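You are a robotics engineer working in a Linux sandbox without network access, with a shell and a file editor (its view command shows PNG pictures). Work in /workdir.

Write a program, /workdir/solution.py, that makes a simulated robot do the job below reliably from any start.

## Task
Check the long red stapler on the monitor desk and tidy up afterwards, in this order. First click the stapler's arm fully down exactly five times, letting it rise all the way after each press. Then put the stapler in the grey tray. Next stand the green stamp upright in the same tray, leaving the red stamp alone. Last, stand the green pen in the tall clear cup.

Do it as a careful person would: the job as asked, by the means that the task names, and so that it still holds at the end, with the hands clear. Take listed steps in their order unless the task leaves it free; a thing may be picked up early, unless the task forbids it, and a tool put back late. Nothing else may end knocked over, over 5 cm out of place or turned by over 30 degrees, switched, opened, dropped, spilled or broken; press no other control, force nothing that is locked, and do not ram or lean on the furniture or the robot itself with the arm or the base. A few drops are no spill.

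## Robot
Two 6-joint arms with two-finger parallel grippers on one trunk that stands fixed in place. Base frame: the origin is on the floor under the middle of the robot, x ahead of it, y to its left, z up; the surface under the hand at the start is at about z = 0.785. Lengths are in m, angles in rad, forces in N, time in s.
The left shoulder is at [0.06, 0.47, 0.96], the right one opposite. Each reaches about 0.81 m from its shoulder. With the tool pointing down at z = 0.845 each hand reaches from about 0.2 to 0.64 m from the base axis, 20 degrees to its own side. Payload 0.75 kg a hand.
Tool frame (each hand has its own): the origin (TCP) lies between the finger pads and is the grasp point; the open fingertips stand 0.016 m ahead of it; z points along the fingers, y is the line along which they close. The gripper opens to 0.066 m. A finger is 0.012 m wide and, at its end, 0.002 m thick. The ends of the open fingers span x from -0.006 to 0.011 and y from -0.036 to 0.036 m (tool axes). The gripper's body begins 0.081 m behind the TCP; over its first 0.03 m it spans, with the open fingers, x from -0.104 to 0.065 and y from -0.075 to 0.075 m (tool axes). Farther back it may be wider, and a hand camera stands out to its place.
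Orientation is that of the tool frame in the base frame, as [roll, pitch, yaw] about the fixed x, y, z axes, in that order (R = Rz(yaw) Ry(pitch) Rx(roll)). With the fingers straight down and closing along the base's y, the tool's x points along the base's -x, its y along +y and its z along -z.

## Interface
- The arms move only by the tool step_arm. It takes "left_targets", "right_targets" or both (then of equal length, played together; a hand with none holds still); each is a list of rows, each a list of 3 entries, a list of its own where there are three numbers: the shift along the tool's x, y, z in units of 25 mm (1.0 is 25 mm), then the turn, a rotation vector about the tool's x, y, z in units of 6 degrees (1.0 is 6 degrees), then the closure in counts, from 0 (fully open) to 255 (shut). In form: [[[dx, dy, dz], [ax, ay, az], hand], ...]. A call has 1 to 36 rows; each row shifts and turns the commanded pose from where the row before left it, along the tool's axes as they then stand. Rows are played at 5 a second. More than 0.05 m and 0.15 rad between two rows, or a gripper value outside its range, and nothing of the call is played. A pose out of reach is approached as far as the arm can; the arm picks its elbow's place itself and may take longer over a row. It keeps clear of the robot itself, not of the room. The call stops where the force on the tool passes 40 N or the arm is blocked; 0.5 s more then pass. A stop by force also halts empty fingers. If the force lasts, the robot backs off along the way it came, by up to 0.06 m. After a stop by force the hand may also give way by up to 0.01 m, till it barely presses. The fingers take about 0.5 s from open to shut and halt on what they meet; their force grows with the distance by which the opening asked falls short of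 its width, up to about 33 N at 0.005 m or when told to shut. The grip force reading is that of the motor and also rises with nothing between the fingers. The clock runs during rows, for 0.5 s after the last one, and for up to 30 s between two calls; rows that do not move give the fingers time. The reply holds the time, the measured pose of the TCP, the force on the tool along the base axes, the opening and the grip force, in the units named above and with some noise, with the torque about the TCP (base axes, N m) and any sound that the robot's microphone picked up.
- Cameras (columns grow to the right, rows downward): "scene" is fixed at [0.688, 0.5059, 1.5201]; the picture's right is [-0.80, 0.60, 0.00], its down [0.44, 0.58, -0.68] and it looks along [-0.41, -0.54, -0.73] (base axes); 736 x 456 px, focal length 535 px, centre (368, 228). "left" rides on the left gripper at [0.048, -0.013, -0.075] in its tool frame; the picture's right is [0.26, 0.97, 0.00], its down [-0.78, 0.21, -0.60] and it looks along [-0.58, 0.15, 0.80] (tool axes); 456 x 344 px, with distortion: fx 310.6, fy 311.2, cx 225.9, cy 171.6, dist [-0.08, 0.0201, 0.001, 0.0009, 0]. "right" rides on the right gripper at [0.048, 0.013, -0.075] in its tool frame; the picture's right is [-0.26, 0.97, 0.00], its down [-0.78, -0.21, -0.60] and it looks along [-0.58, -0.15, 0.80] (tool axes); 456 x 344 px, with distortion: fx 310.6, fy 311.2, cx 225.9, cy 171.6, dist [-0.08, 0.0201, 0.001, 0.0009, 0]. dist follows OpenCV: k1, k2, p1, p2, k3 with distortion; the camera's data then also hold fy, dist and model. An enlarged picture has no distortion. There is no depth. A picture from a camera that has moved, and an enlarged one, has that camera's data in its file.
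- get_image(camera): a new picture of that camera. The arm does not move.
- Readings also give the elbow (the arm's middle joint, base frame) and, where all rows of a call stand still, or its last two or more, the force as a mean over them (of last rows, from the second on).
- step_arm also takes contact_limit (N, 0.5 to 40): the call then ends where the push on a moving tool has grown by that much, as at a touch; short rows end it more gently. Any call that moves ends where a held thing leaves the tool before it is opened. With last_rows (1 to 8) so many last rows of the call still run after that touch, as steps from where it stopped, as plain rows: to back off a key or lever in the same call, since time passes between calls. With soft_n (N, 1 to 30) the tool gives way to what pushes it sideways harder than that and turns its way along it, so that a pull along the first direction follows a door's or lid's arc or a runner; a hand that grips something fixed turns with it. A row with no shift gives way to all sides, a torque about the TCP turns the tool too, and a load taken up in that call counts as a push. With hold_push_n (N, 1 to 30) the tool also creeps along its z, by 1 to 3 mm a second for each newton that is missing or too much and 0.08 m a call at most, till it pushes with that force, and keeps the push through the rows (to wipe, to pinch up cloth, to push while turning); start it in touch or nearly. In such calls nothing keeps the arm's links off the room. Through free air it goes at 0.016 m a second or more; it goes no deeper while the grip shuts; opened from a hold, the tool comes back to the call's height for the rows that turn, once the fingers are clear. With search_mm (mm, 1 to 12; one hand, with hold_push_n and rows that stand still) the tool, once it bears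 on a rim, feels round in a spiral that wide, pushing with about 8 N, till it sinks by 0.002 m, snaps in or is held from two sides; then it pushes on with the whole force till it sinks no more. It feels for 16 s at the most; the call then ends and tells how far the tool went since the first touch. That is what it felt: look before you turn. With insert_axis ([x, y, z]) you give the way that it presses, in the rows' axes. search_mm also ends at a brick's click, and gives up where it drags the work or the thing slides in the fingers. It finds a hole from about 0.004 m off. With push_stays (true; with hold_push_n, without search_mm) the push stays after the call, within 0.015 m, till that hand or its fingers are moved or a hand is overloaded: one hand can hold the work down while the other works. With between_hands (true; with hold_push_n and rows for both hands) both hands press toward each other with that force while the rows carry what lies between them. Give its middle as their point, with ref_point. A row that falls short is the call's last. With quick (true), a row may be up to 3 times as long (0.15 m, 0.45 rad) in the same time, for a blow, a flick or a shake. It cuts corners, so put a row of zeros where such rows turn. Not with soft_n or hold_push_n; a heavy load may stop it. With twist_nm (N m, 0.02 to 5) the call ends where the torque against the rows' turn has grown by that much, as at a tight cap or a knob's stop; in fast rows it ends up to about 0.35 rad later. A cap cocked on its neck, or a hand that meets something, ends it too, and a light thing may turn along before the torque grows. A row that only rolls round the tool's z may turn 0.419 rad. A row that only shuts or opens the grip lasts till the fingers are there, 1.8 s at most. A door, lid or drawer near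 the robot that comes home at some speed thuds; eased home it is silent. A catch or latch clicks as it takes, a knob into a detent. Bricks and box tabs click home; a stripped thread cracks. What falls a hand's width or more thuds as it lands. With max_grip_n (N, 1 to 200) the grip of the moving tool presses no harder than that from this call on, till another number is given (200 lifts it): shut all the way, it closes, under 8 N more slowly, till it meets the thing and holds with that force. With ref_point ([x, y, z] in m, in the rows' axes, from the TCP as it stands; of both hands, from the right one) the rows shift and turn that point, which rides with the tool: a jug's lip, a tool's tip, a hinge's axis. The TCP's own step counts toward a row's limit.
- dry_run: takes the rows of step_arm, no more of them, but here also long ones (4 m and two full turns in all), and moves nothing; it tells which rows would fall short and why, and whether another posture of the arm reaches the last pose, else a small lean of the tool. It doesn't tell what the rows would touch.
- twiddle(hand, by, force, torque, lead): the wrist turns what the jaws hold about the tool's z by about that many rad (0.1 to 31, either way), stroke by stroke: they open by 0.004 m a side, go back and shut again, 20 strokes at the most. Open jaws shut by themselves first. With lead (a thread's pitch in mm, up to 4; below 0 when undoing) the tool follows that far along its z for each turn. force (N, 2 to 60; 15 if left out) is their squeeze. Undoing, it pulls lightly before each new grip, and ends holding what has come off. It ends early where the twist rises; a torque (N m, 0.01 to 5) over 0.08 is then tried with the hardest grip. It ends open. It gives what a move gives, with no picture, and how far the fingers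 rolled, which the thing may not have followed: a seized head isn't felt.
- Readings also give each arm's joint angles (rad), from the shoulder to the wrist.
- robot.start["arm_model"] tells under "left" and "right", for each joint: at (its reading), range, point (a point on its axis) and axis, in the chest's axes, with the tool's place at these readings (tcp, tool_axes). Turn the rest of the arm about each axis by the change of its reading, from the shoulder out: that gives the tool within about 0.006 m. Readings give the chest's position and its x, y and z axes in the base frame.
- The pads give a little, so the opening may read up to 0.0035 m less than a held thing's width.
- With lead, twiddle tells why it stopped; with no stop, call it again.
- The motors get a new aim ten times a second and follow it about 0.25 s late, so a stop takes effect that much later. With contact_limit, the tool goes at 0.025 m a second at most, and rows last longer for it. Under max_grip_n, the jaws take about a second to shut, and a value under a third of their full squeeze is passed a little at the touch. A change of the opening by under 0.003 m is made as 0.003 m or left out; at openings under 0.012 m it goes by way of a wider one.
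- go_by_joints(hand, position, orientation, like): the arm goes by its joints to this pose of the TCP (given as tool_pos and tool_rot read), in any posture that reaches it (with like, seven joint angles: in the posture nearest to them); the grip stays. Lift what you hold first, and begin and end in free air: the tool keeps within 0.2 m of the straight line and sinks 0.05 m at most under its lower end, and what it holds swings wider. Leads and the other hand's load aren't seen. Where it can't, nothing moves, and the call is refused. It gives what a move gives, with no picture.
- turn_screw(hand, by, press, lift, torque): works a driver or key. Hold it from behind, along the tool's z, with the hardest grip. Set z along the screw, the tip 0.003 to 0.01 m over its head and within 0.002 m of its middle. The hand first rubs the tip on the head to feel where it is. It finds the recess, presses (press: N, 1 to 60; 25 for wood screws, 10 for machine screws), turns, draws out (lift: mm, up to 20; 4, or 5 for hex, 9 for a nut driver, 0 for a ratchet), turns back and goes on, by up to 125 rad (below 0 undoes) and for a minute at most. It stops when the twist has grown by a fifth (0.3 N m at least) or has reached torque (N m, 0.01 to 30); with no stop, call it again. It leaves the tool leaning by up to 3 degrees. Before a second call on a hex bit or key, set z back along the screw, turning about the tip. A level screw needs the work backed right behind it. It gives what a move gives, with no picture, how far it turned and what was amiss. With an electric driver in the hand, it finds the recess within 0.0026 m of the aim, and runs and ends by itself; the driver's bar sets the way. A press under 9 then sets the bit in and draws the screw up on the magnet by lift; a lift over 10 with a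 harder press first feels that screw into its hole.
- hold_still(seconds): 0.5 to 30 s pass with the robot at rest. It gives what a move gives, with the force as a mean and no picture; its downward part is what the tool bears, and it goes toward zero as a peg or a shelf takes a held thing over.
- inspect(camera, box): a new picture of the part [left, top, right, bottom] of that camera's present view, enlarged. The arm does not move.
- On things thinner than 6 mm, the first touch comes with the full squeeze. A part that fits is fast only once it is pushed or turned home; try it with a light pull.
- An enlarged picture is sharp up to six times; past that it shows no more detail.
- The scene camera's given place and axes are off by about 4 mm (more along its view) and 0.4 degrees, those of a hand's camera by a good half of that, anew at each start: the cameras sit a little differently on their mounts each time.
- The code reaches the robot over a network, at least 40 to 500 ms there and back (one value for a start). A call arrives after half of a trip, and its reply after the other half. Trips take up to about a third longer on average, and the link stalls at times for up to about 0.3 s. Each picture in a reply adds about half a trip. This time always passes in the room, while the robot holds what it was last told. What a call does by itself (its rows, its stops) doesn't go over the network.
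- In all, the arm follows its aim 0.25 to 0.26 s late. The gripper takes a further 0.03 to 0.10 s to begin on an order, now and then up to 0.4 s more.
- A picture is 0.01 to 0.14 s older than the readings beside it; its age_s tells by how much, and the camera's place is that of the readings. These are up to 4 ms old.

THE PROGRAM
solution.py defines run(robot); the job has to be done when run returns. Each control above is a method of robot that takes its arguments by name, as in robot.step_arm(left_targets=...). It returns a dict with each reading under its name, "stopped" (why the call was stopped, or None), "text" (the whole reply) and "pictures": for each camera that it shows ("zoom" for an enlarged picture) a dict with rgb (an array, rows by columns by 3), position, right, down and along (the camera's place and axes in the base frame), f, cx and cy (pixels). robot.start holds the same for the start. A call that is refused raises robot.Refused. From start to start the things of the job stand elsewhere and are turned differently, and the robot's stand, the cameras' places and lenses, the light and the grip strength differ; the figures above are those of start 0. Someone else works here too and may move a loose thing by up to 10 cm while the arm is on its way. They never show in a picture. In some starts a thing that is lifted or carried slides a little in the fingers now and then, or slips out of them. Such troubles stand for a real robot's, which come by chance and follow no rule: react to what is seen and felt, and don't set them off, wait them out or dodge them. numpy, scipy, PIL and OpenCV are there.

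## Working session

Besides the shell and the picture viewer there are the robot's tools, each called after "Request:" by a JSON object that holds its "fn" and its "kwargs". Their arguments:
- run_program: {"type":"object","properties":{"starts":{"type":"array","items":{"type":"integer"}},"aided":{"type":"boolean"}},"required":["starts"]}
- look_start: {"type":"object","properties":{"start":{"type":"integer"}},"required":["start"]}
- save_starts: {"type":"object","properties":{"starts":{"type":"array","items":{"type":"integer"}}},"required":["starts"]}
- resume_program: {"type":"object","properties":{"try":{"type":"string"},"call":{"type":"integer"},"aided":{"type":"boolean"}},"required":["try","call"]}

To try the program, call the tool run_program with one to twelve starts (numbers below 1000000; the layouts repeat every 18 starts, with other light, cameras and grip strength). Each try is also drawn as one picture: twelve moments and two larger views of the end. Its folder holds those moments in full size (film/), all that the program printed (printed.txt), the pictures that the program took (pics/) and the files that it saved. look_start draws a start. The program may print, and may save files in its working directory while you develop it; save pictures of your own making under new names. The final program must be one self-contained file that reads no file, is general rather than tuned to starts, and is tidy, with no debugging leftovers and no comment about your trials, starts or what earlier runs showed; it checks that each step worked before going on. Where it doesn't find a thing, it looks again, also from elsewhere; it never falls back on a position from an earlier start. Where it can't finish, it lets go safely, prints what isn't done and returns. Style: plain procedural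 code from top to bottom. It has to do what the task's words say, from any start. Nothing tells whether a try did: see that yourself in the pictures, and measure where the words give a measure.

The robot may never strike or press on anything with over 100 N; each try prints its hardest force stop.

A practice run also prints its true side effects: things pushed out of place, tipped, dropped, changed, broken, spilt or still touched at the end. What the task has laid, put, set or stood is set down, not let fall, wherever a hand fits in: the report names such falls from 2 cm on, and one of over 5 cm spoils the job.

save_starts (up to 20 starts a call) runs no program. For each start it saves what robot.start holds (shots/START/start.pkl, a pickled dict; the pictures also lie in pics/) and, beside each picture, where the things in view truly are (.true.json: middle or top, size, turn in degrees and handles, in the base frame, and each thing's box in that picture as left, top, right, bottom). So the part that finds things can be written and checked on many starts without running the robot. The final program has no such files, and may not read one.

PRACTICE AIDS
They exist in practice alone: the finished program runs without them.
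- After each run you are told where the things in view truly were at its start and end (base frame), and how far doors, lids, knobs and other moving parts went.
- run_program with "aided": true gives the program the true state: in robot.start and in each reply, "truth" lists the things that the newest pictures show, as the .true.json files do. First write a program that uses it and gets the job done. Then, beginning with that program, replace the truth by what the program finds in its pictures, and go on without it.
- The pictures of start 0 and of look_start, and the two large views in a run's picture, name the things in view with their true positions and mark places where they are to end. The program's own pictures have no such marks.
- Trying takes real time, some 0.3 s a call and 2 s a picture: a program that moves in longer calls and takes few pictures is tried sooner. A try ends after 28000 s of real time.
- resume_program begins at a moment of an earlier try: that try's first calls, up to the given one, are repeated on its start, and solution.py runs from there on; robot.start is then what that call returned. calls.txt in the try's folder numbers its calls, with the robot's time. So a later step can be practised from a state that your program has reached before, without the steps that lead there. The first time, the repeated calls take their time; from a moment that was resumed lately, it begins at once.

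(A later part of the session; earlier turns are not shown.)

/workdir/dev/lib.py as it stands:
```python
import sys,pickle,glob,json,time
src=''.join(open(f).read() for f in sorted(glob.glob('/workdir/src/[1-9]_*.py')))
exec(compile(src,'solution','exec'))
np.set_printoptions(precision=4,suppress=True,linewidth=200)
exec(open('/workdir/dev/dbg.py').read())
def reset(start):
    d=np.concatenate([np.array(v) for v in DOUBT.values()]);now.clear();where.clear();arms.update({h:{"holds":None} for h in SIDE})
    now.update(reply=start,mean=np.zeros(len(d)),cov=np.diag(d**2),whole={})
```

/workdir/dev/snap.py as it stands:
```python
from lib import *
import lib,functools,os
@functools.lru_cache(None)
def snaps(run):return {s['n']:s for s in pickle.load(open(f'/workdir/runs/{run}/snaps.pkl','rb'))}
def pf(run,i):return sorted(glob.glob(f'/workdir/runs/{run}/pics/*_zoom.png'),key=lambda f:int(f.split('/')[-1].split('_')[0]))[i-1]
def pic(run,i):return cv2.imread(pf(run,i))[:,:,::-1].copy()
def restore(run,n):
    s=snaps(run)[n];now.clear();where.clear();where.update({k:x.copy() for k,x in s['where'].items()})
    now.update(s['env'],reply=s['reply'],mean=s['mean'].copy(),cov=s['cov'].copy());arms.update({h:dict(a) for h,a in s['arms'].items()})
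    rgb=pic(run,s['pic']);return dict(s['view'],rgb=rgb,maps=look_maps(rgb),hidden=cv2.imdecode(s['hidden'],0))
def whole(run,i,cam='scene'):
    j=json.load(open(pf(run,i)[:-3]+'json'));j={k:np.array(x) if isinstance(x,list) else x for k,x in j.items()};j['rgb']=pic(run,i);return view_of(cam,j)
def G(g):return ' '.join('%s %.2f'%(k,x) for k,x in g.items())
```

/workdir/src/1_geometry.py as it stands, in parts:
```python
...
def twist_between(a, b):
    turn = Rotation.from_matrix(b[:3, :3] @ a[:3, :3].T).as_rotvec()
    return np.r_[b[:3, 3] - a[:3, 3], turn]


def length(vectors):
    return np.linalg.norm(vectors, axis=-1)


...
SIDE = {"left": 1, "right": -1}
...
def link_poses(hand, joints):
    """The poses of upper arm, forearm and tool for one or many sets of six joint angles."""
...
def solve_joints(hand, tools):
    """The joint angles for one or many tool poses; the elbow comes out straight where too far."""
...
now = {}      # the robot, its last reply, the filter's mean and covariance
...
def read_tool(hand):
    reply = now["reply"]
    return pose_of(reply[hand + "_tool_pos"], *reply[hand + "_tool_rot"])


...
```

```bash
cd /workdir; cat > dev/t24.py <<'E'
from snap import *
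def jac(h,q):
    T=link_poses(h,q)[2];return np.array([twist_between(T,link_poses(h,q+1e-5*np.eye(6)[i])[2])/1e-5 for i in range(6)]).T
for r in ['007_start1','007_start2','007_start6','007_start4','007_start8']:
    rows=[];seen=set()
    for n,s in snaps(r).items():
        now['reply']=rp=s['reply']
        for h in SIDE:
            q=solve_joints(h,read_tool(h));key=(h,tuple(np.round(q,3)))
            if key in seen:continue
            seen.add(key);F=np.array(rp[h+'_wrist_force']);J=jac(h,q)[:3]
            rows.append(np.r_[length(F),q[1:5],J[:,:3].T@F,np.linalg.solve(J[:,:3],J@J.T@F),rp[h+'_torque']])
    A=np.array(rows);A=A[np.argsort(-A[:,0])]
    print(r);print(np.round(A[[0,1,2,3,8,14]],1))
E
python3 dev/t24.py
```

```text
007_start1
[[ 36.3   1.    0.7   0.7   1.   -4.   -0.4  -5.6  -4.6   3.1 -12.7   0.2   0.2   0.2]
 [ 27.7   0.9   0.9   0.7   1.    3.    1.3   5.6   3.4  -1.   10.4  -0.3  -0.   -0.2]
 [ 27.4   0.8   0.9   0.    1.5   0.3   3.1   7.1   0.4   0.2  12.6   0.1  -0.2   0. ]
 [ 24.    0.7   1.2   0.1   1.1  -1.5   0.4  -5.3  -1.7   2.2  -8.9   0.4   0.1   0. ]
 [ 22.6   0.7   1.2  -0.1   1.3   0.    2.5   6.7   0.1   0.5  10.5  -0.2  -0.2   0.1]
 [ 13.4  -0.5   1.9   0.    1.4   0.2   1.4   4.9   0.3  -0.    6.4   0.3  -0.2   0.1]]
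007_start2
[[ 38.8   1.1   0.7  -0.6   1.    4.7  -0.7  -5.8   5.3   3.3 -13.9  -0.3   0.2  -0.2]
 [ 30.2   0.8   0.9  -0.    1.2  -0.5   3.3   7.9  -0.5   0.4  13.6   0.3  -0.3  -0. ]
 [ 26.5   0.7   1.3  -0.6   0.9   2.3   0.9  -5.6   2.7   2.7  -9.1  -0.3   0.2  -0.2]
 [ 25.5   0.8   1.   -0.    1.1  -0.9   3.1   7.1  -0.9   0.9  11.6   0.3  -0.2   0. ]
 [ 16.3   0.9   0.9  -0.7   1.   -1.9   0.5   3.1  -2.1  -0.9   6.   -0.2   0.2  -0.3]
 [ 14.8  -0.    1.7   0.    1.2   0.7  -0.8  -4.7   0.8   0.6  -6.8   0.3   0.3  -0. ]]
007_start6
[[ 36.3   1.1   0.7  -0.6   1.    4.   -1.9  -6.1   4.5   1.9 -13.9  -0.4   0.2  -0.3]
 [ 31.3   1.    0.8  -0.7   1.    2.4   0.6  -4.6   2.9   3.2 -10.    0.4  -0.1   0.3]
 [ 30.    0.8   0.9  -0.    1.4   0.2   3.5   8.    0.2   0.4  13.9   0.3  -0.4   0. ]
 [ 28.9   0.8   1.   -0.3   1.2   1.8   0.9  -5.3   2.    3.4 -10.2  -0.1   0.1  -0. ]
 [ 15.4   0.8   1.   -0.    1.3  -0.3   2.1  -1.8  -0.3   3.4  -4.4   0.3  -0.1  -0. ]
 [ 13.3  -0.5   1.9  -0.    1.4  -0.4   0.2  -3.8  -0.7   1.9  -5.5   0.3  -0.3   0. ]]
007_start4
[[ 31.7   0.8   1.    0.    1.3  -0.5  -2.5  -8.2  -0.5   0.6 -14.    0.4   0.2   0. ]
 [ 30.1   0.7   0.9   0.    1.4  -0.1   4.3   8.5  -0.1   1.2  14.3  -0.2  -0.3  -0. ]
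 [ 29.3   0.8   1.    0.    1.3  -1.   -1.   -6.8  -1.1   1.9 -12.2   0.   -0.    0. ]
 [ 27.    0.8   1.    0.1   1.2   0.4   3.4   7.6   0.4   0.9  12.5   0.2  -0.3  -0. ]
 [ 16.3   0.7   1.6   1.9   0.4   1.4  -2.8   1.6   1.8  -3.1   1.8  -0.4  -0.   -0.2]
 [ 13.7   0.8   1.    0.1   1.2  -0.4   3.4  -0.5  -0.4   4.3  -2.3  -0.    0.2   0. ]]
007_start8
[[30.7  0.9  0.7  0.1  1.5  0.6  4.3  7.6  0.6  0.6 14.5  0.3 -0.3  0. ]
 [26.6  0.7  1.   0.   1.4  0.1  3.2  7.5  0.1  0.5 12.3 -0.3 -0.3 -0. ]
 [24.3  0.9  1.  -1.   0.9 -3.9 -0.1  4.1 -4.5 -2.1  7.9  0.2  0.1  0.3]
 [20.4  0.7  1.1  0.   1.3  0.  -2.1 -5.7  0.  -0.1 -9.3  0.4  0.3  0. ]
 [14.  -0.1  1.7  0.   1.2 -0.4  0.7  4.5 -0.5 -0.6  6.4  0.3  0.3  0. ]
 [12.4 -0.4  1.8 -0.1  1.6 -0.1  1.1  4.2  0.1 -0.2  5.4  0.2 -0.3 -0. ]]
```

```bash
cd /workdir && ls && wc -l src/* && cat dev/build.sh && cat src/1_geometry.py
```

```text
__pycache__
dev
pics
runs
shots
solution.py
src
start0
  288 src/1_geometry.py
  386 src/2_vision.py
  193 src/3_motion.py
  410 src/4_job.py
 1277 total
#!/bin/sh
# build.sh [addon.py ...]
cd /workdir; cat src/[1-9]_*.py "$@" > solution.py; python3 -m py_compile solution.py
"""Click the stapler five times, put it and the green stamp in the tray, stand the pen in the cup.

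Simple solids are fitted to the outlines in the pictures. One Kalman filter holds the poses of the
things together with the errors of the cameras and of the arms' joints, so every look also
calibrates the robot. Grasps and routes are chosen by search, and each step is checked by sight or
by the readings before the next one begins.
"""
import itertools

import cv2
import numpy as np
from scipy.spatial import ConvexHull
from scipy.spatial.transform import Rotation

MM = 0.001
DEG = np.pi / 180
DESK = 0.785
UP = np.array([0.0, 0.0, 1.0])


# ---------------------------------------------------------------- geometry

def pose_of(position=(0, 0, 0), x=0.0, y=0.0, z=0.0):
    """A 4 x 4 pose from a position and turns about the fixed x, y and z axes."""
    pose = np.eye(4)
    pose[:3, :3] = Rotation.from_euler("xyz", [x, y, z]).as_matrix()
    pose[:3, 3] = position
    return pose


def placed(pose, points):
    """Points given in the axes of one or many poses, in the outer axes."""
    return points @ np.swapaxes(pose[..., :3, :3], -1, -2) + pose[..., None, :3, 3]


def shifted(pose, shift):
    moved = np.array(pose)
    moved[..., :3, 3] += shift
    return moved


def nudged(pose, twist):
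    """A pose shifted and turned about its own origin, along the outer axes."""
    moved = shifted(pose, twist[:3])
    moved[:3, :3] = Rotation.from_rotvec(twist[3:]).as_matrix() @ pose[:3, :3]
    return moved


def twist_between(a, b):
    turn = Rotation.from_matrix(b[:3, :3] @ a[:3, :3].T).as_rotvec()
    return np.r_[b[:3, 3] - a[:3, 3], turn]


def length(vectors):
    return np.linalg.norm(vectors, axis=-1)


def gap_to(corners, points):
    """How far points lie outside a box; negative inside it."""
    low, high = corners.min(0), corners.max(0)
    beyond = np.abs(points - (low + high) / 2) - (high - low) / 2
    return length(np.maximum(beyond, 0)) + np.minimum(beyond.max(-1), 0)


def block(x, y, z, far_x=None, far_y=None):
    """The corners of a box given in mm, which may taper to another rectangle at its second z."""
    ends = zip(z, (x, far_x or x), (y, far_y or y))
    return np.array([(a, b, c) for c, xs, ys in ends for a in xs for b in ys]) * MM


def walls(x, y, thickness, height):
    """The four walls of an open box with these half sizes, in mm."""
    return ([block((-x, x), (side * y, side * (y - thickness)), (0, height)) for side in (1, -1)]
            + [block((side * x, side * (x - thickness)), (-y, y), (0, height)) for side in (1, -1)])


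def skin(corners, spacing):
    """Points spread over the faces of a block."""
    counts = [int(length(corners[7] - corners[7 - k]) / spacing) + 2 for k in (4, 2, 1)]
    grid = np.array(list(itertools.product(*[np.linspace(0, 1, n) for n in counts])))
    grid = grid[((grid == 0) | (grid == 1)).any(1)]
    ends = np.array(list(itertools.product((0, 1), repeat=3)))
    return np.where(ends, grid[:, None], 1 - grid[:, None]).prod(2) @ corners


def rounded(balls, both_ends=False):
    """The hull of balls (x, y, z, radius in mm), mirrored in y and, if asked, in x."""
    balls = np.array(balls) * MM
    balls = np.r_[balls, balls * [1, -1, 1, 1]]
    if both_ends:
        balls = np.r_[balls, balls * [-1, 1, 1, 1]]
    height = np.linspace(-0.99, 0.99, 120)
    angle, radius = 2.39996 * np.arange(120), np.sqrt(1 - height ** 2)
    sphere = np.c_[radius * np.cos(angle), radius * np.sin(angle), height]
    points = (balls[:, None, :3] + balls[:, None, 3:] * sphere).reshape(-1, 3)
    return points[ConvexHull(points).vertices]


def turned(*rings):
    """The hull of rings (height, radius in mm) around the z axis."""
    angles = np.arange(32) * np.pi / 16
    return np.array([(r * np.cos(a), r * np.sin(a), z) for z, r in rings for a in angles]) * MM


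# ---------------------------------------------------------------- the things and the room

# Each thing is a list of convex parts, named by their look; the first part identifies it.
# The stapler's nose and the pen's tip point along +x.
STAMP_HANDLE = rounded([[15.8, 3.9, 61.7, 8], [15.8, 3.9, 37.5, 8]], True)
STAMP_FOOT = rounded([[23.9, 11, 2.8, 3], [23.9, 11, 26.5, 3]], True)
PARTS = {
    "stapler": [("red", rounded([[-62.8, 7.5, 34.5, 9.7], [-21.1, 10.4, 44.8, 7.7],
                                 [16.8, 8.4, 48.8, 10.1], [45.1, 8.8, 50.3, 8.7],
                                 [58.4, 6.8, 50.6, 9.2], [60.8, 2.3, 49.7, 8.1]])),
                ("dark", rounded([[69.5, 9, 5, 5.3], [64.2, 13.7, 4.5, 5.3]], True))],
    "green stamp": [("green", STAMP_HANDLE), ("dark", STAMP_FOOT)],
    "red stamp": [("red", STAMP_HANDLE), ("dark", STAMP_FOOT)],
    "pen": [("green", turned((-62, 3), (-58, 4.8), (19, 4.8))[:, ::-1]),
            ("dark", turned((20, 5), (53, 4.6))[:, ::-1])],
    "tray": [("slate", block((-100, 100), (-80, 80), (0, 22)))],
    "cup": [("clear", turned((0, 16), (85, 19.5)))],
}
PEN_SEAM = turned((14, 6), (23, 6))[:, ::-1]    # where the green fades into the dark grip
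FINGER_END = np.array([[-1, 0, 16], [8.8, 0, 16], [-3.5, 2, 16], [8.6, 2, 16],
                       [-16.7, 4, -30], [20.7, 10.4, -30], [17.8, 21.7, -30]]) * MM

# Blocks to keep clear of. Floors count as lying 3 mm lower, since fingertips may touch them.
STAMP_BLOCKS = [block((-27, 27), (-14, 14), (0, 30)), block((-24, 24), (-12, 12), (30, 70))]
BLOCKS = {
    "stapler": [block((-75, 0), (-19, 19), (0, 55)), block((0, 75), (-19, 19), (0, 60))],
    "green stamp": STAMP_BLOCKS,
    "red stamp": STAMP_BLOCKS,
    "pen": [block((-71, 71), (-5, 5), (-5, 5))],
    "tray": walls(100, 80, 6, 22) + [block((-100, 100), (-80, 80), (-10, 0))],
    "cup": walls(19, 19, 3, 85),
}
DESK_TOP = block((100, 1200), (-1200, 1200), (600, 782))
PLATFORM = block((-250, 180), (-620, 620), (750, 834))
TRAY_FLOOR, CUP_FLOOR = 3 * MM, 4 * MM
TRAY_INSIDE = np.array([0.094, 0.074])


# ---------------------------------------------------------------- the arms

SIDE = {"left": 1, "right": -1}
OTHER = {"left": "right", "right": "left"}
UPPER_ARM, FOREARM, HAND, CRANK = 0.3058, 0.3, 0.1997, 0.196
OPEN = 0.066
# Joint ranges that stay off the stops, the stretched elbow and the straight wrist.
LOWEST = np.array([-2.0, -1.5, 0.48, -2.6, 0.22, -2.95])
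HIGHEST = np.array([2.0, 1.17, 2.75, 2.6, 2.13, 2.95])
FINGER = [block((-4, 9), (0, 3), (16, -30), (-19, 23), (2, 23)),
          block((-19, 23), (2, 23), (-30, -45), (-27, 30), (0, 33)),
          block((-27, 30), (0, 33), (-45, -81))]
PALM = [block((-28, 32), (-77, 77), (-79, -112)), block((-106, -50), (-24, 24), (-80, -130)),
        block((36, 66), (-24, 24), (-74, -100)), block((-32, 32), (-32, 32), (-112, -235))]
LINK = block((-34, 34), (-34, 34), (-30, 320))


def shoulder(hand):
    return np.array([0.06, 0.47 * SIDE[hand], 0.96])


def link_poses(hand, joints):
    """The poses of upper arm, forearm and tool for one or many sets of six joint angles."""
    q = np.atleast_2d(joints)
    upper = Rotation.from_euler("ZY", np.c_[q[:, 0], q[:, 1] + CRANK])
    fore = Rotation.from_euler("ZY", np.c_[q[:, 0], q[:, 1] + q[:, 2]])
    tool = fore * Rotation.from_euler("ZYZ", q[:, 3:])
    poses = np.tile(np.eye(4), (3, len(q), 1, 1))
    poses[:, :, :3, :3] = [turn.as_matrix() for turn in (upper, fore, tool)]
    poses[0, :, :3, 3] = shoulder(hand)
    poses[1, :, :3, 3] = poses[0, :, :3, 3] + UPPER_ARM * poses[0, :, :3, 2]
    poses[2, :, :3, 3] = poses[1, :, :3, 3] + FOREARM * poses[1, :, :3, 2] + HAND * poses[2, :, :3, 2]
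    return poses if np.ndim(joints) > 1 else poses[:, 0]


def solve_joints(hand, tools):
    """The joint angles for one or many tool poses; the elbow comes out straight where too far."""
    poses = tools.reshape(-1, 4, 4)
    wrist = poses[:, :3, 3] - HAND * poses[:, :3, 2] - shoulder(hand)
    waist = np.arctan2(wrist[:, 1], wrist[:, 0])
    cosine = (length(wrist) ** 2 - UPPER_ARM ** 2 - FOREARM ** 2) / (2 * UPPER_ARM * FOREARM)
    bend = np.arccos(np.clip(cosine, -1, 1))
    lean = np.arctan2(length(wrist[:, :2]), wrist[:, 2]) - np.arctan2(
        FOREARM * np.sin(bend), UPPER_ARM + FOREARM * np.cos(bend))
    fore = Rotation.from_euler("ZY", np.c_[waist, lean + bend]).as_matrix()
    rest = np.swapaxes(fore, 1, 2) @ poses[:, :3, :3]
    joints = np.c_[waist, lean - CRANK, bend + CRANK, np.arctan2(rest[:, 1, 2], rest[:, 0, 2]),
                   np.arccos(np.clip(rest[:, 2, 2], -1, 1)), np.arctan2(rest[:, 2, 1], -rest[:, 2, 0])]
    return joints.reshape(tools.shape[:-2] + (6,))


def both_fingers(points, width):
    return [(points + [0, width / 2, 0]) * [1, side, 1] for side in (1, -1)]


def hand_blocks(width):
    return [corners for part in FINGER for corners in both_fingers(part, width)] + PALM


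# ---------------------------------------------------------------- what the program knows

# The filter's entries with their first uncertainties. The things' own entries are set when found.
CAMERA_DOUBT = {"mount": [2 * MM] * 3 + [0.2 * DEG] * 3, "base": [3 * MM, 3 * MM, 1.5 * MM],
                "zeros": np.array([0.9, 0.35, 0.5, 2.8, 1.6, 2.3]) * DEG,
                "play": np.array([0.08, 0.1, 0.15, 0.2, 0.3, 0.2]) * DEG}
DOUBT = {"scene": [3.5 * MM] * 3 + [0.3 * DEG] * 3,
         **{(hand, key): doubt for hand in SIDE for key, doubt in CAMERA_DOUBT.items()},
         **{name: [1.0] * 6 for name in PARTS}}
SLOT = {key: slice(end - len(DOUBT[key]), end)
        for key, end in zip(DOUBT, np.cumsum([len(doubt) for doubt in DOUBT.values()]))}
RESTING = np.array([15 * MM, 15 * MM, 0.3 * MM, 0.15 * DEG, 0.15 * DEG, 6 * DEG])
IN_HAND = np.array([4 * MM, 1 * MM, 4 * MM, 2 * DEG, 6 * DEG, 3 * DEG])
ASKEW = np.array([12 * MM] * 3 + [12 * DEG] * 3)

now = {}      # the robot, its last reply, the filter's mean and covariance
where = {}    # the poses of the things that have been found
arms = {}     # for each hand: commanded pose, opening, friction lags and what it holds


def read_tool(hand):
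    reply = now["reply"]
    return pose_of(reply[hand + "_tool_pos"], *reply[hand + "_tool_rot"])


def joint_error(hand, mean=None):
    mean = now["mean"] if mean is None else mean
    return mean[SLOT[hand, "zeros"]] + mean[SLOT[hand, "play"]]


def true_joints(hand):
    return solve_joints(hand, read_tool(hand)) + joint_error(hand)


def true_links(hand, joints):
    return shifted(link_poses(hand, joints), now["mean"][SLOT[hand, "base"]])


def true_tool(hand):
    return true_links(hand, true_joints(hand))[2]


def joints_for(hand, tools):
    return solve_joints(hand, shifted(tools, -now["mean"][SLOT[hand, "base"]]))


def opening(hand):
    return now["reply"][hand + "_gripper_width"]


def holder(name):
    return next((hand for hand in SIDE if arms[hand]["holds"] == name), None)


def arm_blocks(hand):
    """An arm as it stands, as (pose, corners) pairs."""
    upper, fore, tool = true_links(hand, true_joints(hand))
    return [(upper, LINK), (fore, LINK)] + [(tool, corners) for corners in hand_blocks(opening(hand))]


def believe(name, pose, doubt, frame=None):
    """Take a thing to be at this pose, forgetting where it was; the doubt may be about another frame."""
    slot, spread = SLOT[name], np.diag(doubt)
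    if frame is not None:
        spread = np.kron(np.eye(2), frame[:3, :3]) @ spread
        spread[:3] += np.cross(spread[3:], pose[:3, 3] - frame[:3, 3], axis=0)
    where[name] = pose
    now["cov"][slot, :] = now["cov"][:, slot] = 0
    now["cov"][slot, slot] = spread @ spread.T


def loosen(key, doubt):
    now["cov"][SLOT[key], SLOT[key]] += np.diag(np.square(doubt))


def within(name, points):
    """Points in a thing's own axes."""
    return placed(np.linalg.inv(where[name]), np.atleast_2d(points))


def middle(name):
    return placed(where[name], PARTS[name][0][1]).mean(0)


def floor_under(name, point):
    in_tray = name != "tray" and "tray" in where and (np.abs(within("tray", point)[0, :2]) < TRAY_INSIDE).all()
    return DESK + TRAY_FLOOR * in_tray
```

```bash
cd /workdir && cat src/2_vision.py
```

```text
# ---------------------------------------------------------------- pictures

PICTURE_SIZE = {"scene": (736, 456), "left": (456, 344), "right": (456, 344)}
SAMPLES = 64
BARE = {"pen": 0.8}    # the share of the outline that clip and button leave free


def look_maps(rgb):
    """How red, green, slate grey, dark or dimmed each pixel is, balanced on the white desk."""
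    image = rgb.astype(np.float32) + 1
    grey = image.mean(2)
    pale = (np.ptp(image, axis=2) < 0.35 * grey) & (image.max(2) < 245)
    pale = pale if pale.sum() > 100 else grey > 0
    white = np.median(image[pale & (grey >= np.percentile(grey[pale], 65))], axis=0)
    red, green, blue = cv2.split(cv2.GaussianBlur(image / white, (0, 0), 0.7))
    light = (red + green + blue) / 3
    return {"red": np.maximum(red - np.maximum(green, blue), 0) / 0.5,
            "green": np.maximum(green - np.maximum(red, blue), 0) / 0.2,
            "slate": cv2.GaussianBlur(np.clip((blue - red) / (light + 0.1), -0.05, 0.2), (0, 0), 1) / 0.15,
            "dark": -np.sqrt(np.minimum(light, 1.2)) / 0.45,
            "clear": -np.log(light) / 0.2, "light": light}


def view_of(camera, picture):
    """A picture with its camera's data and a mask of what the arms hide."""
    pose = pose_of(picture["position"])
    axes = np.c_[picture["right"], picture["down"], picture["along"]]
    pose[:3, :3] = Rotation.from_matrix(axes).as_matrix()
    view = {"camera": camera, "given": pose, "f": picture["f"], "rgb": picture["rgb"],
            "centre": np.array([picture["cx"], picture["cy"]]), "maps": look_maps(picture["rgb"])}
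    if camera in SIDE:
        view["joints"] = solve_joints(camera, read_tool(camera))
        view["mount"] = np.linalg.inv(read_tool(camera)) @ pose
    eye = camera_pose(view, now["mean"])
    blocks = [pair for hand in SIDE for pair in arm_blocks(hand)[slice(2, 8) if hand == camera else slice(None)]]
    hidden = np.zeros(view["rgb"].shape[:2], np.uint8)
    for base, corners in blocks:
        pixels, depth = project(view, eye, placed(base, skin(corners, 0.02)))
        if (depth > 0.004).sum() > 2:
            hull = cv2.convexHull(np.clip(pixels[depth > 0.004], -3e4, 3e4).astype(np.int32))
            cv2.fillConvexPoly(hidden, hull, 1)
    view["hidden"] = cv2.dilate(hidden, np.ones((5, 5)))
    return view


def take_view(camera, point=None, span=0.2):
    """A new picture: the whole view, or a part some `span` high around a point, if that is in view."""
    size = np.array(PICTURE_SIZE[camera])
    box = np.r_[0, 0, size]
    if point is not None:
        whole = now["whole"][camera]
        if camera in SIDE:
            whole = dict(whole, joints=solve_joints(camera, read_tool(camera)))
        pixels, depth = project(whole, camera_pose(whole, now["mean"]), point[None])
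        half = size / 2 * np.clip(span * whole["f"] / max(depth[0], 0.02) / size[1], 1 / 6, 1)
        if (np.abs(pixels[0] - size / 2) > size / 2 + half / 4).any():
            return None
        centre = np.clip(pixels[0], half, size - half)
        box = np.r_[centre - half, centre + half]
    reply = now["robot"].inspect(camera=camera, box=[int(round(edge)) for edge in box])
    return view_of(camera, reply["pictures"]["zoom"])


def camera_pose(view, mean):
    camera = view["camera"]
    if camera == "scene":
        return nudged(view["given"], mean[SLOT["scene"]])
    tool = link_poses(camera, view["joints"] + joint_error(camera, mean))[2]
    return shifted(tool, mean[SLOT[camera, "base"]]) @ nudged(view["mount"], mean[SLOT[camera, "mount"]])


def camera_slopes(view, mean):
    """How the camera shifts and turns with each entry of the filter."""
    camera, pose = view["camera"], camera_pose(view, mean)
    slopes = np.zeros((6, len(mean)))
    for key in ["scene"] if camera == "scene" else [(camera, key) for key in CAMERA_DOUBT]:
        for i in range(SLOT[key].start, SLOT[key].stop):
            slopes[:, i] = twist_between(pose, camera_pose(view, mean + 1e-5 * np.eye(len(mean))[i])) / 1e-5
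    return slopes


def project(view, eye, points):
    local = (points - eye[:3, 3]) @ eye[:3, :3]
    return local[:, :2] / np.maximum(local[:, 2:], 1e-4) * view["f"] + view["centre"], local[:, 2]


def sample(image, pixels, outside=None):
    """An image read at a 2-D array of pixels; beyond its border it is `outside` or runs on."""
    pixels = np.clip(pixels, -3e4, 3e4).astype(np.float32)
    if outside is None:
        return cv2.remap(image, pixels, None, cv2.INTER_LINEAR, borderMode=cv2.BORDER_REPLICATE)
    return cv2.remap(image, pixels, None, cv2.INTER_NEAREST, borderValue=outside)


# ---------------------------------------------------------------- outlines

def outline(view, eye, points):
    """Samples along a convex part's outline, as dense at its ends as along its sides."""
    pixels, depth = project(view, eye, points)
    size = view["hidden"].shape[::-1]
    if depth.min() < 0.015 or (pixels.max(0) < 0).any() or (pixels.min(0) > size).any():
        return None
    first = cv2.convexHull(pixels.astype(np.float32), returnPoints=False)[:, 0]
    second = np.roll(first, -1)
    run = pixels[second] - pixels[first]
    normals = np.c_[run[:, 1], -run[:, 0]] / length(run)[:, None]
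    bend = np.arccos(np.clip((normals * np.roll(normals, 1, 0)).sum(1), -1, 1))
    lead = length(run) / (length(run) + np.roll(length(run), 1))
    share = length(run) / length(run).sum() + (bend * lead + np.roll(bend * (1 - lead), -1)) / (3 * np.pi)
    marks = np.interp((np.arange(SAMPLES) + 0.5) / SAMPLES, np.r_[0, np.cumsum(share)] / share.sum(),
                      np.arange(len(first) + 1))
    edge, part = marks.astype(int), (marks % 1)[:, None]
    spots = points[first[edge]] * (1 - part) + points[second[edge]] * part
    pixel, far = project(view, eye, spots)
    flat = np.c_[normals[edge], -(normals[edge] * (pixel - view["centre"])).sum(1) / view["f"]]
    return {"spots": spots, "pixels": pixel, "normals": normals[edge], "scale": view["f"] / far.mean(),
            "pull": view["f"] / far[:, None] * flat @ eye[:3, :3].T,
            "polygon": pixels[first].round().astype(np.int32)}


def contrast(view, look, line, shifts, gap, hidden):
    """Per shift in pixels and sample: how clearly the part shows inside its outline and not outside."""
    pixels = line["pixels"] + shifts[:, None]
    inner, outer = pixels - gap * line["normals"], pixels + gap * line["normals"]
    step = sample(view["maps"][look], inner) - sample(view["maps"][look], outer)
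    if look == "clear":
        step = np.where(step > 3, -0.4, step)
    usable = (sample(hidden, inner, 1) | sample(hidden, outer, 1)) == 0
    return np.clip(step / 0.4, -1, 1) * usable


def find_edges(view, look, line, reach, hidden):
    """Per sample: the way to the best edge along the normal, and whether it shows or could show."""
    offsets = np.arange(-reach - 1.5, reach + 1.51, 0.5)
    pixels = line["pixels"][:, None] + line["normals"][:, None] * offsets[:, None]
    blocked = sample(hidden, pixels, 1) > 0
    profile = sample(view["maps"][look], pixels)
    steps = (profile[:, :-6] - profile[:, 6:]) * ~(blocked[:, :-6] | blocked[:, 6:])
    steps = 2 * steps if look == "clear" else steps
    ways, rows = offsets[3:-3], np.arange(len(steps))
    best = np.argmax(np.minimum(steps, 0.6) * (1 - 0.5 * (ways / (reach + 1)) ** 2) + 0.05 * steps, 1)
    peak = np.maximum(steps - 0.5 * steps[rows, best, None], 0) * (np.abs(ways - ways[best, None]) <= 2)
    miss = (peak * ways).sum(1) / (peak.sum(1) + 1e-9) + 0.4
    visible = ~blocked[:, np.abs(offsets) <= 3].any(1)
    if look in ("dark", "clear"):
        visible &= sample(view["maps"]["light"], pixels)[:, offsets > 0].max(1) > 0.42
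    return miss, visible & (steps[rows, best] > 0.15), visible


def outlines(view, eye, poses):
    """The parts in view, nearest first, each with a mask of what lies in front of it."""
    cover = view["hidden"].copy()
    order = sorted(poses, key=lambda name: length(poses[name][:3, 3] - eye[:3, 3]) + (name == "tray"))
    for name in order:
        seam = outline(view, eye, placed(poses[name], PEN_SEAM)) if name == "pen" else None
        if seam:
            cv2.fillConvexPoly(cover, seam["polygon"], 1)
        for index, (look, points) in enumerate(PARTS[name]):
            line = outline(view, eye, placed(poses[name], points))
            if line is not None:
                yield name, index, look, line, cover
                if look != "clear":
                    cv2.fillConvexPoly(cover, line["polygon"], 1)


def grid_of(radius, count):
    steps = np.linspace(-radius, radius, count)
    return np.stack(np.meshgrid(steps, steps), -1).reshape(-1, 2)


# ---------------------------------------------------------------- fitting

def robust_step(rows, misses, spreads, weights, prior, offset):
    """A least-squares step that discounts outliers; also gives its information matrix."""
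    step = np.zeros(len(prior))
    for _ in range(5):
        weight = weights / (spreads ** 2 + (misses - rows @ step) ** 2)
        information = prior + rows.T @ (rows * weight[:, None])
        step = np.linalg.solve(information, rows.T @ (weight * misses) - prior @ offset)
    return step, information


def fit(view, names):
    """Fit the filter to the named things' outlines, without keeping the result.

    Gives the change of the filter, its information matrix, and for each thing how much of its
    outline could be seen and how much of that was met.
    """
    prior = information = np.linalg.inv(now["cov"])
    change = np.zeros(len(prior))
    slopes = camera_slopes(view, now["mean"])
    for sweep in range(8):
        poses = {name: nudged(pose, change[SLOT[name]]) for name, pose in where.items()}
        eye = camera_pose(view, now["mean"] + change)
        found, grades = [], {name: {"seen": 0, "met": 0, "score": 0} for name in names}
        for name, index, look, line, cover in outlines(view, eye, poses):
            if name not in names:
                continue
            pull, spots, scale = line["pull"], line["spots"], line["scale"]
            rows = -np.c_[pull, np.cross(spots - eye[:3, 3], pull)] @ slopes
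            rows[:, SLOT[name]] = np.c_[pull, np.cross(spots - poses[name][:3, 3], pull)]
            doubt = min(np.sqrt(((rows @ now["cov"]) * rows).sum(1).max()), 0.02 * scale, 25)
            tolerance = max(1.3, (2.0 if name == "tray" else 1.2) * MM * scale)
            reach = max(2.5 * doubt * 0.55 ** sweep, 2 * tolerance)
            miss, shows, visible = find_edges(view, look, line, round(reach), cover)
            if sweep == 0 and reach > 8:
                shifts = grid_of(reach, 25)
                score = contrast(view, look, line, shifts, reach / 12 + 1, cover).mean(1)
                miss = line["normals"] @ shifts[np.argmax(score - 0.1 * (length(shifts) / reach) ** 2)]
                shows, reach = np.full(SAMPLES, index == 0 and score.max() > 0.25), reach / 2
            weight = np.full(SAMPLES, 0.08 if name == "tray" or index else 0.2)
            found.append((rows[shows], miss[shows], np.full(shows.sum(), reach / 4), weight[shows]))
            stands_out = contrast(view, look, line, np.zeros((1, 2)), tolerance + 0.7, cover)[0] > 0.25
            met = (shows & stands_out & (np.abs(miss) < tolerance)).mean()
            grades[name]["score"] += 2 * met - visible.mean()
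            if index == 0 and visible.any():
                grades[name].update(seen=visible.mean(), met=met / visible.mean() / BARE.get(name, 1))
            elif visible.mean() > 0.4 and met < 0.12 * visible.mean():
                grades[name]["met"] /= 2
        if found:
            step, information = robust_step(*map(np.concatenate, zip(*found)), prior, change)
            change = change + step
    return change, information, grades


def verdict(name, grade):
    """True where a thing is seen in its place, False where it is seen not to be, else None."""
    if grade["seen"] < (0.5 if name == "cup" else 0.25 if grade["met"] > 0.9 else 0.4):
        return None
    return True if grade["met"] >= 0.65 else False if grade["met"] < 0.45 else None


def measure(view):
    """Update the filter with the things that fit a picture; gives each thing's grade."""
    for name in where:
        loosen(name, RESTING * [0.015, 0.015, 0, 0, 0, 0.02])
    names, grades = list(where), {}
    while names:
        change, information, latest = fit(view, names)
        grades.update(latest)
        wrong = [name for name in names if grades[name]["seen"] > 0 and grades[name]["met"] < 0.6]
        if not wrong:
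            now["cov"] = np.linalg.inv(information)
            for name in where:
                where[name] = nudged(where[name], change[SLOT[name]])
            now["mean"][:SLOT["stapler"].start] += change[:SLOT["stapler"].start]
            break
        names.remove(min(wrong, key=lambda name: grades[name]["met"]))
    return grades


def measure_grip(name, views):
    """Find how a held thing sits between the fingers, where it may have slid and turned."""
    hand, tried = holder(name), []
    for turn in (0, 0, 20, -20):
        tool = true_tool(hand)
        start = tried[0][1] if len(tried) == 1 else pose_of(y=turn * DEG) @ arms[hand]["grip"]
        believe(name, tool @ start, IN_HAND, tool)
        grades = [measure(view)[name] for view in views]
        grip = np.linalg.inv(true_tool(hand)) @ where[name]
        tried.append((sum(grade["score"] for grade in grades) - 0.25 * bool(turn), grip))
        settled = length(twist_between(start, grip)[3:]) < 4 * DEG
        if settled and all(grade["met"] >= 0.6 or grade["seen"] < 0.25 for grade in grades):
            break
    arms[hand]["grip"] = max(tried, key=lambda pair: pair[0])[1]
    believe(name, true_tool(hand) @ arms[hand]["grip"], IN_HAND, true_tool(hand))


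def measure_fingers(view):
    """Find how the hand's camera sits on its mount from the open fingers in its picture."""
    hand, slot = view["camera"], SLOT[view["camera"], "mount"]
    prior, mount = np.diag(1 / np.square(CAMERA_DOUBT["mount"])), np.zeros(6)
    nothing = np.zeros_like(view["hidden"])
    for reach in (30, 20, 12, 8, 5, 3, 3):
        eye, found = nudged(view["mount"], mount), []
        for finger in both_fingers(FINGER_END, OPEN):
            line = outline(view, eye, finger)
            miss, shows, _ = find_edges(view, "dark", line, reach, nothing)
            shows &= line["spots"][:, 2] > -0.012
            rows = -np.c_[line["pull"], np.cross(line["spots"] - eye[:3, 3], line["pull"])]
            found.append((rows[shows], miss[shows], np.full(shows.sum(), reach / 3), np.full(shows.sum(), 0.2)))
        rows, misses, spreads, weights = map(np.concatenate, zip(*found))
        step, information = robust_step(rows, misses, spreads, weights, prior, mount)
        mount += step
    if (np.abs(misses) < 1.2).sum() >= max(24, 0.8 * len(misses)):
        now["mean"][slot] = mount
        now["cov"][slot, slot] = np.linalg.inv(information) + 0.04 * np.linalg.inv(prior)


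# ---------------------------------------------------------------- searching a picture

def resting_poses(name, fallen):
    """How a thing can lie at the desk's origin: as usual and, if asked, fallen over."""
    poses = [pose_of([0, 0, 5 * MM * (name == "pen")])]
    if fallen and name == "stapler":
        poses += [pose_of([0, side * 0.03, 0.019], x=side * 90 * DEG) for side in (1, -1)]
    if fallen and name == "green stamp":
        poses += [pose_of([0, 0.035, 0.014], x=90 * DEG), pose_of([-0.035, 0, 0.027], y=90 * DEG)]
    return poses


def poses_in_cup():
    """How the pen can stand in the cup, leaning on its rim."""
    foot = where["cup"] @ pose_of([0, 0, CUP_FLOOR])
    return [foot @ pose_of(y=11 * DEG, z=turn * DEG) @ pose_of([0, 0, 0.071], y=end * DEG)
            for end in (90, -90) for turn in range(0, 360, 90)]


def candidates(view, name, fallen=False):
    """Poses anywhere on the desk at which a thing stands out in a picture, best first."""
    eye = camera_pose(view, now["mean"])
    cover = view["hidden"].copy()
    for other, _, _, line, _ in outlines(view, eye, where):
        if other not in (name, "tray", "cup") or (other, name) == ("tray", "cup"):
            cv2.fillConvexPoly(cover, line["polygon"], 1)
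    look, points = PARTS[name][0]
    turns = {"cup": [0], "tray": range(0, 180, 6)}.get(name, range(0, 360, 10))
    offsets = grid_of(0.025, {"cup": 21, "tray": 9}.get(name, 13))
    least = {"dark": -1.8, "clear": -9}.get(look, 0.3)
    marked = ((view["maps"][look] > least) & (cover == 0)).astype(np.uint8)
    distance = cv2.distanceTransform(1 - marked, cv2.DIST_L2, 3)
    cells = itertools.product(np.arange(0.18, 0.76, 0.05), np.arange(-0.4, 0.45, 0.05))
    found = []
    for cell, rest in itertools.product(cells, resting_poses(name, fallen)):
        centre = placed(pose_of([*cell, DESK]) @ rest, points).mean(0)
        pixels, depth = project(view, eye, centre + np.c_[np.r_[[[0, 0]], offsets], np.zeros(len(offsets) + 1)])
        scale = view["f"] / depth[0]
        if depth[0] < 0.05 or sample(distance, pixels[None, 1:], 1e6).min() > 0.012 * scale:
            continue
        for turn in turns:
            pose = pose_of([*cell, DESK], z=turn * DEG) @ rest
            score = np.zeros(len(offsets))
            for index, (part_look, part) in enumerate(PARTS[name]):
                line = outline(view, eye, placed(pose, part))
                if line is None or (index and score.max() < 0.25):
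                    break
                gap = max(1.5, (5 if name == "tray" else 3) * MM * scale)
                score += contrast(view, part_look, line, pixels[1:] - pixels[0], gap, cover).mean(1) / (1 + index)
            if score.max() > 0.2:
                pose = shifted(pose, np.r_[offsets[score.argmax()], 0])
                found.append((score.max(), shifted(pose, UP * (floor_under(name, pose[:3, 3]) - DESK))))
    distinct = []
    for _, pose in sorted(found, key=lambda pair: -pair[0])[:300]:
        apart = [twist_between(pose, other) for other in distinct]
        if all(length(twist[:3]) > 0.025 or length(twist[3:]) > 35 * DEG for twist in apart):
            distinct.append(pose)
    return distinct[:6]


def adopt(name, poses, doubt, view):
    """Fit a thing from each of these poses and keep the best fit, if the picture bears it out."""
    before, cov, tried = where.get(name), now["cov"].copy(), []
    for pose in poses:
        believe(name, pose, doubt)
        change, _, grades = fit(view, [name])
        tried.append((grades[name], nudged(pose, change[SLOT[name]])))
    grade, pose = max(tried, key=lambda pair: pair[0]["score"])
    if grade["seen"] >= 0.4 and verdict(name, grade):
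        believe(name, pose, doubt)
        if verdict(name, measure(view)[name]):
            return True
    else:
        now["cov"] = cov
    del where[name]
    if before is not None:
        where[name] = before
    return False


def close_view(camera, name, pose):
    points = np.concatenate([placed(pose, corners) for corners in BLOCKS[name]])
    return take_view(camera, points.mean(0), length(np.ptp(points, axis=0)) + 0.06)


def search(view, name, fallen=False):
    """Look for a thing all over a picture, and check the likely places in enlarged pictures."""
    poses = poses_in_cup() if fallen and name == "pen" and "cup" in where else candidates(view, name, fallen)
    for _ in range(2):
        near = [pose for pose in poses if length(pose[:3, 3] - poses[0][:3, 3]) < 0.06]
        poses = [pose for pose in poses if length(pose[:3, 3] - poses[0][:3, 3]) >= 0.06]
        close = close_view(view["camera"], name, near[0]) if near else None
        if close and any(adopt(name, near, doubt, close) for doubt in [RESTING, ASKEW][:1 + fallen]):
            return True
    return False
```

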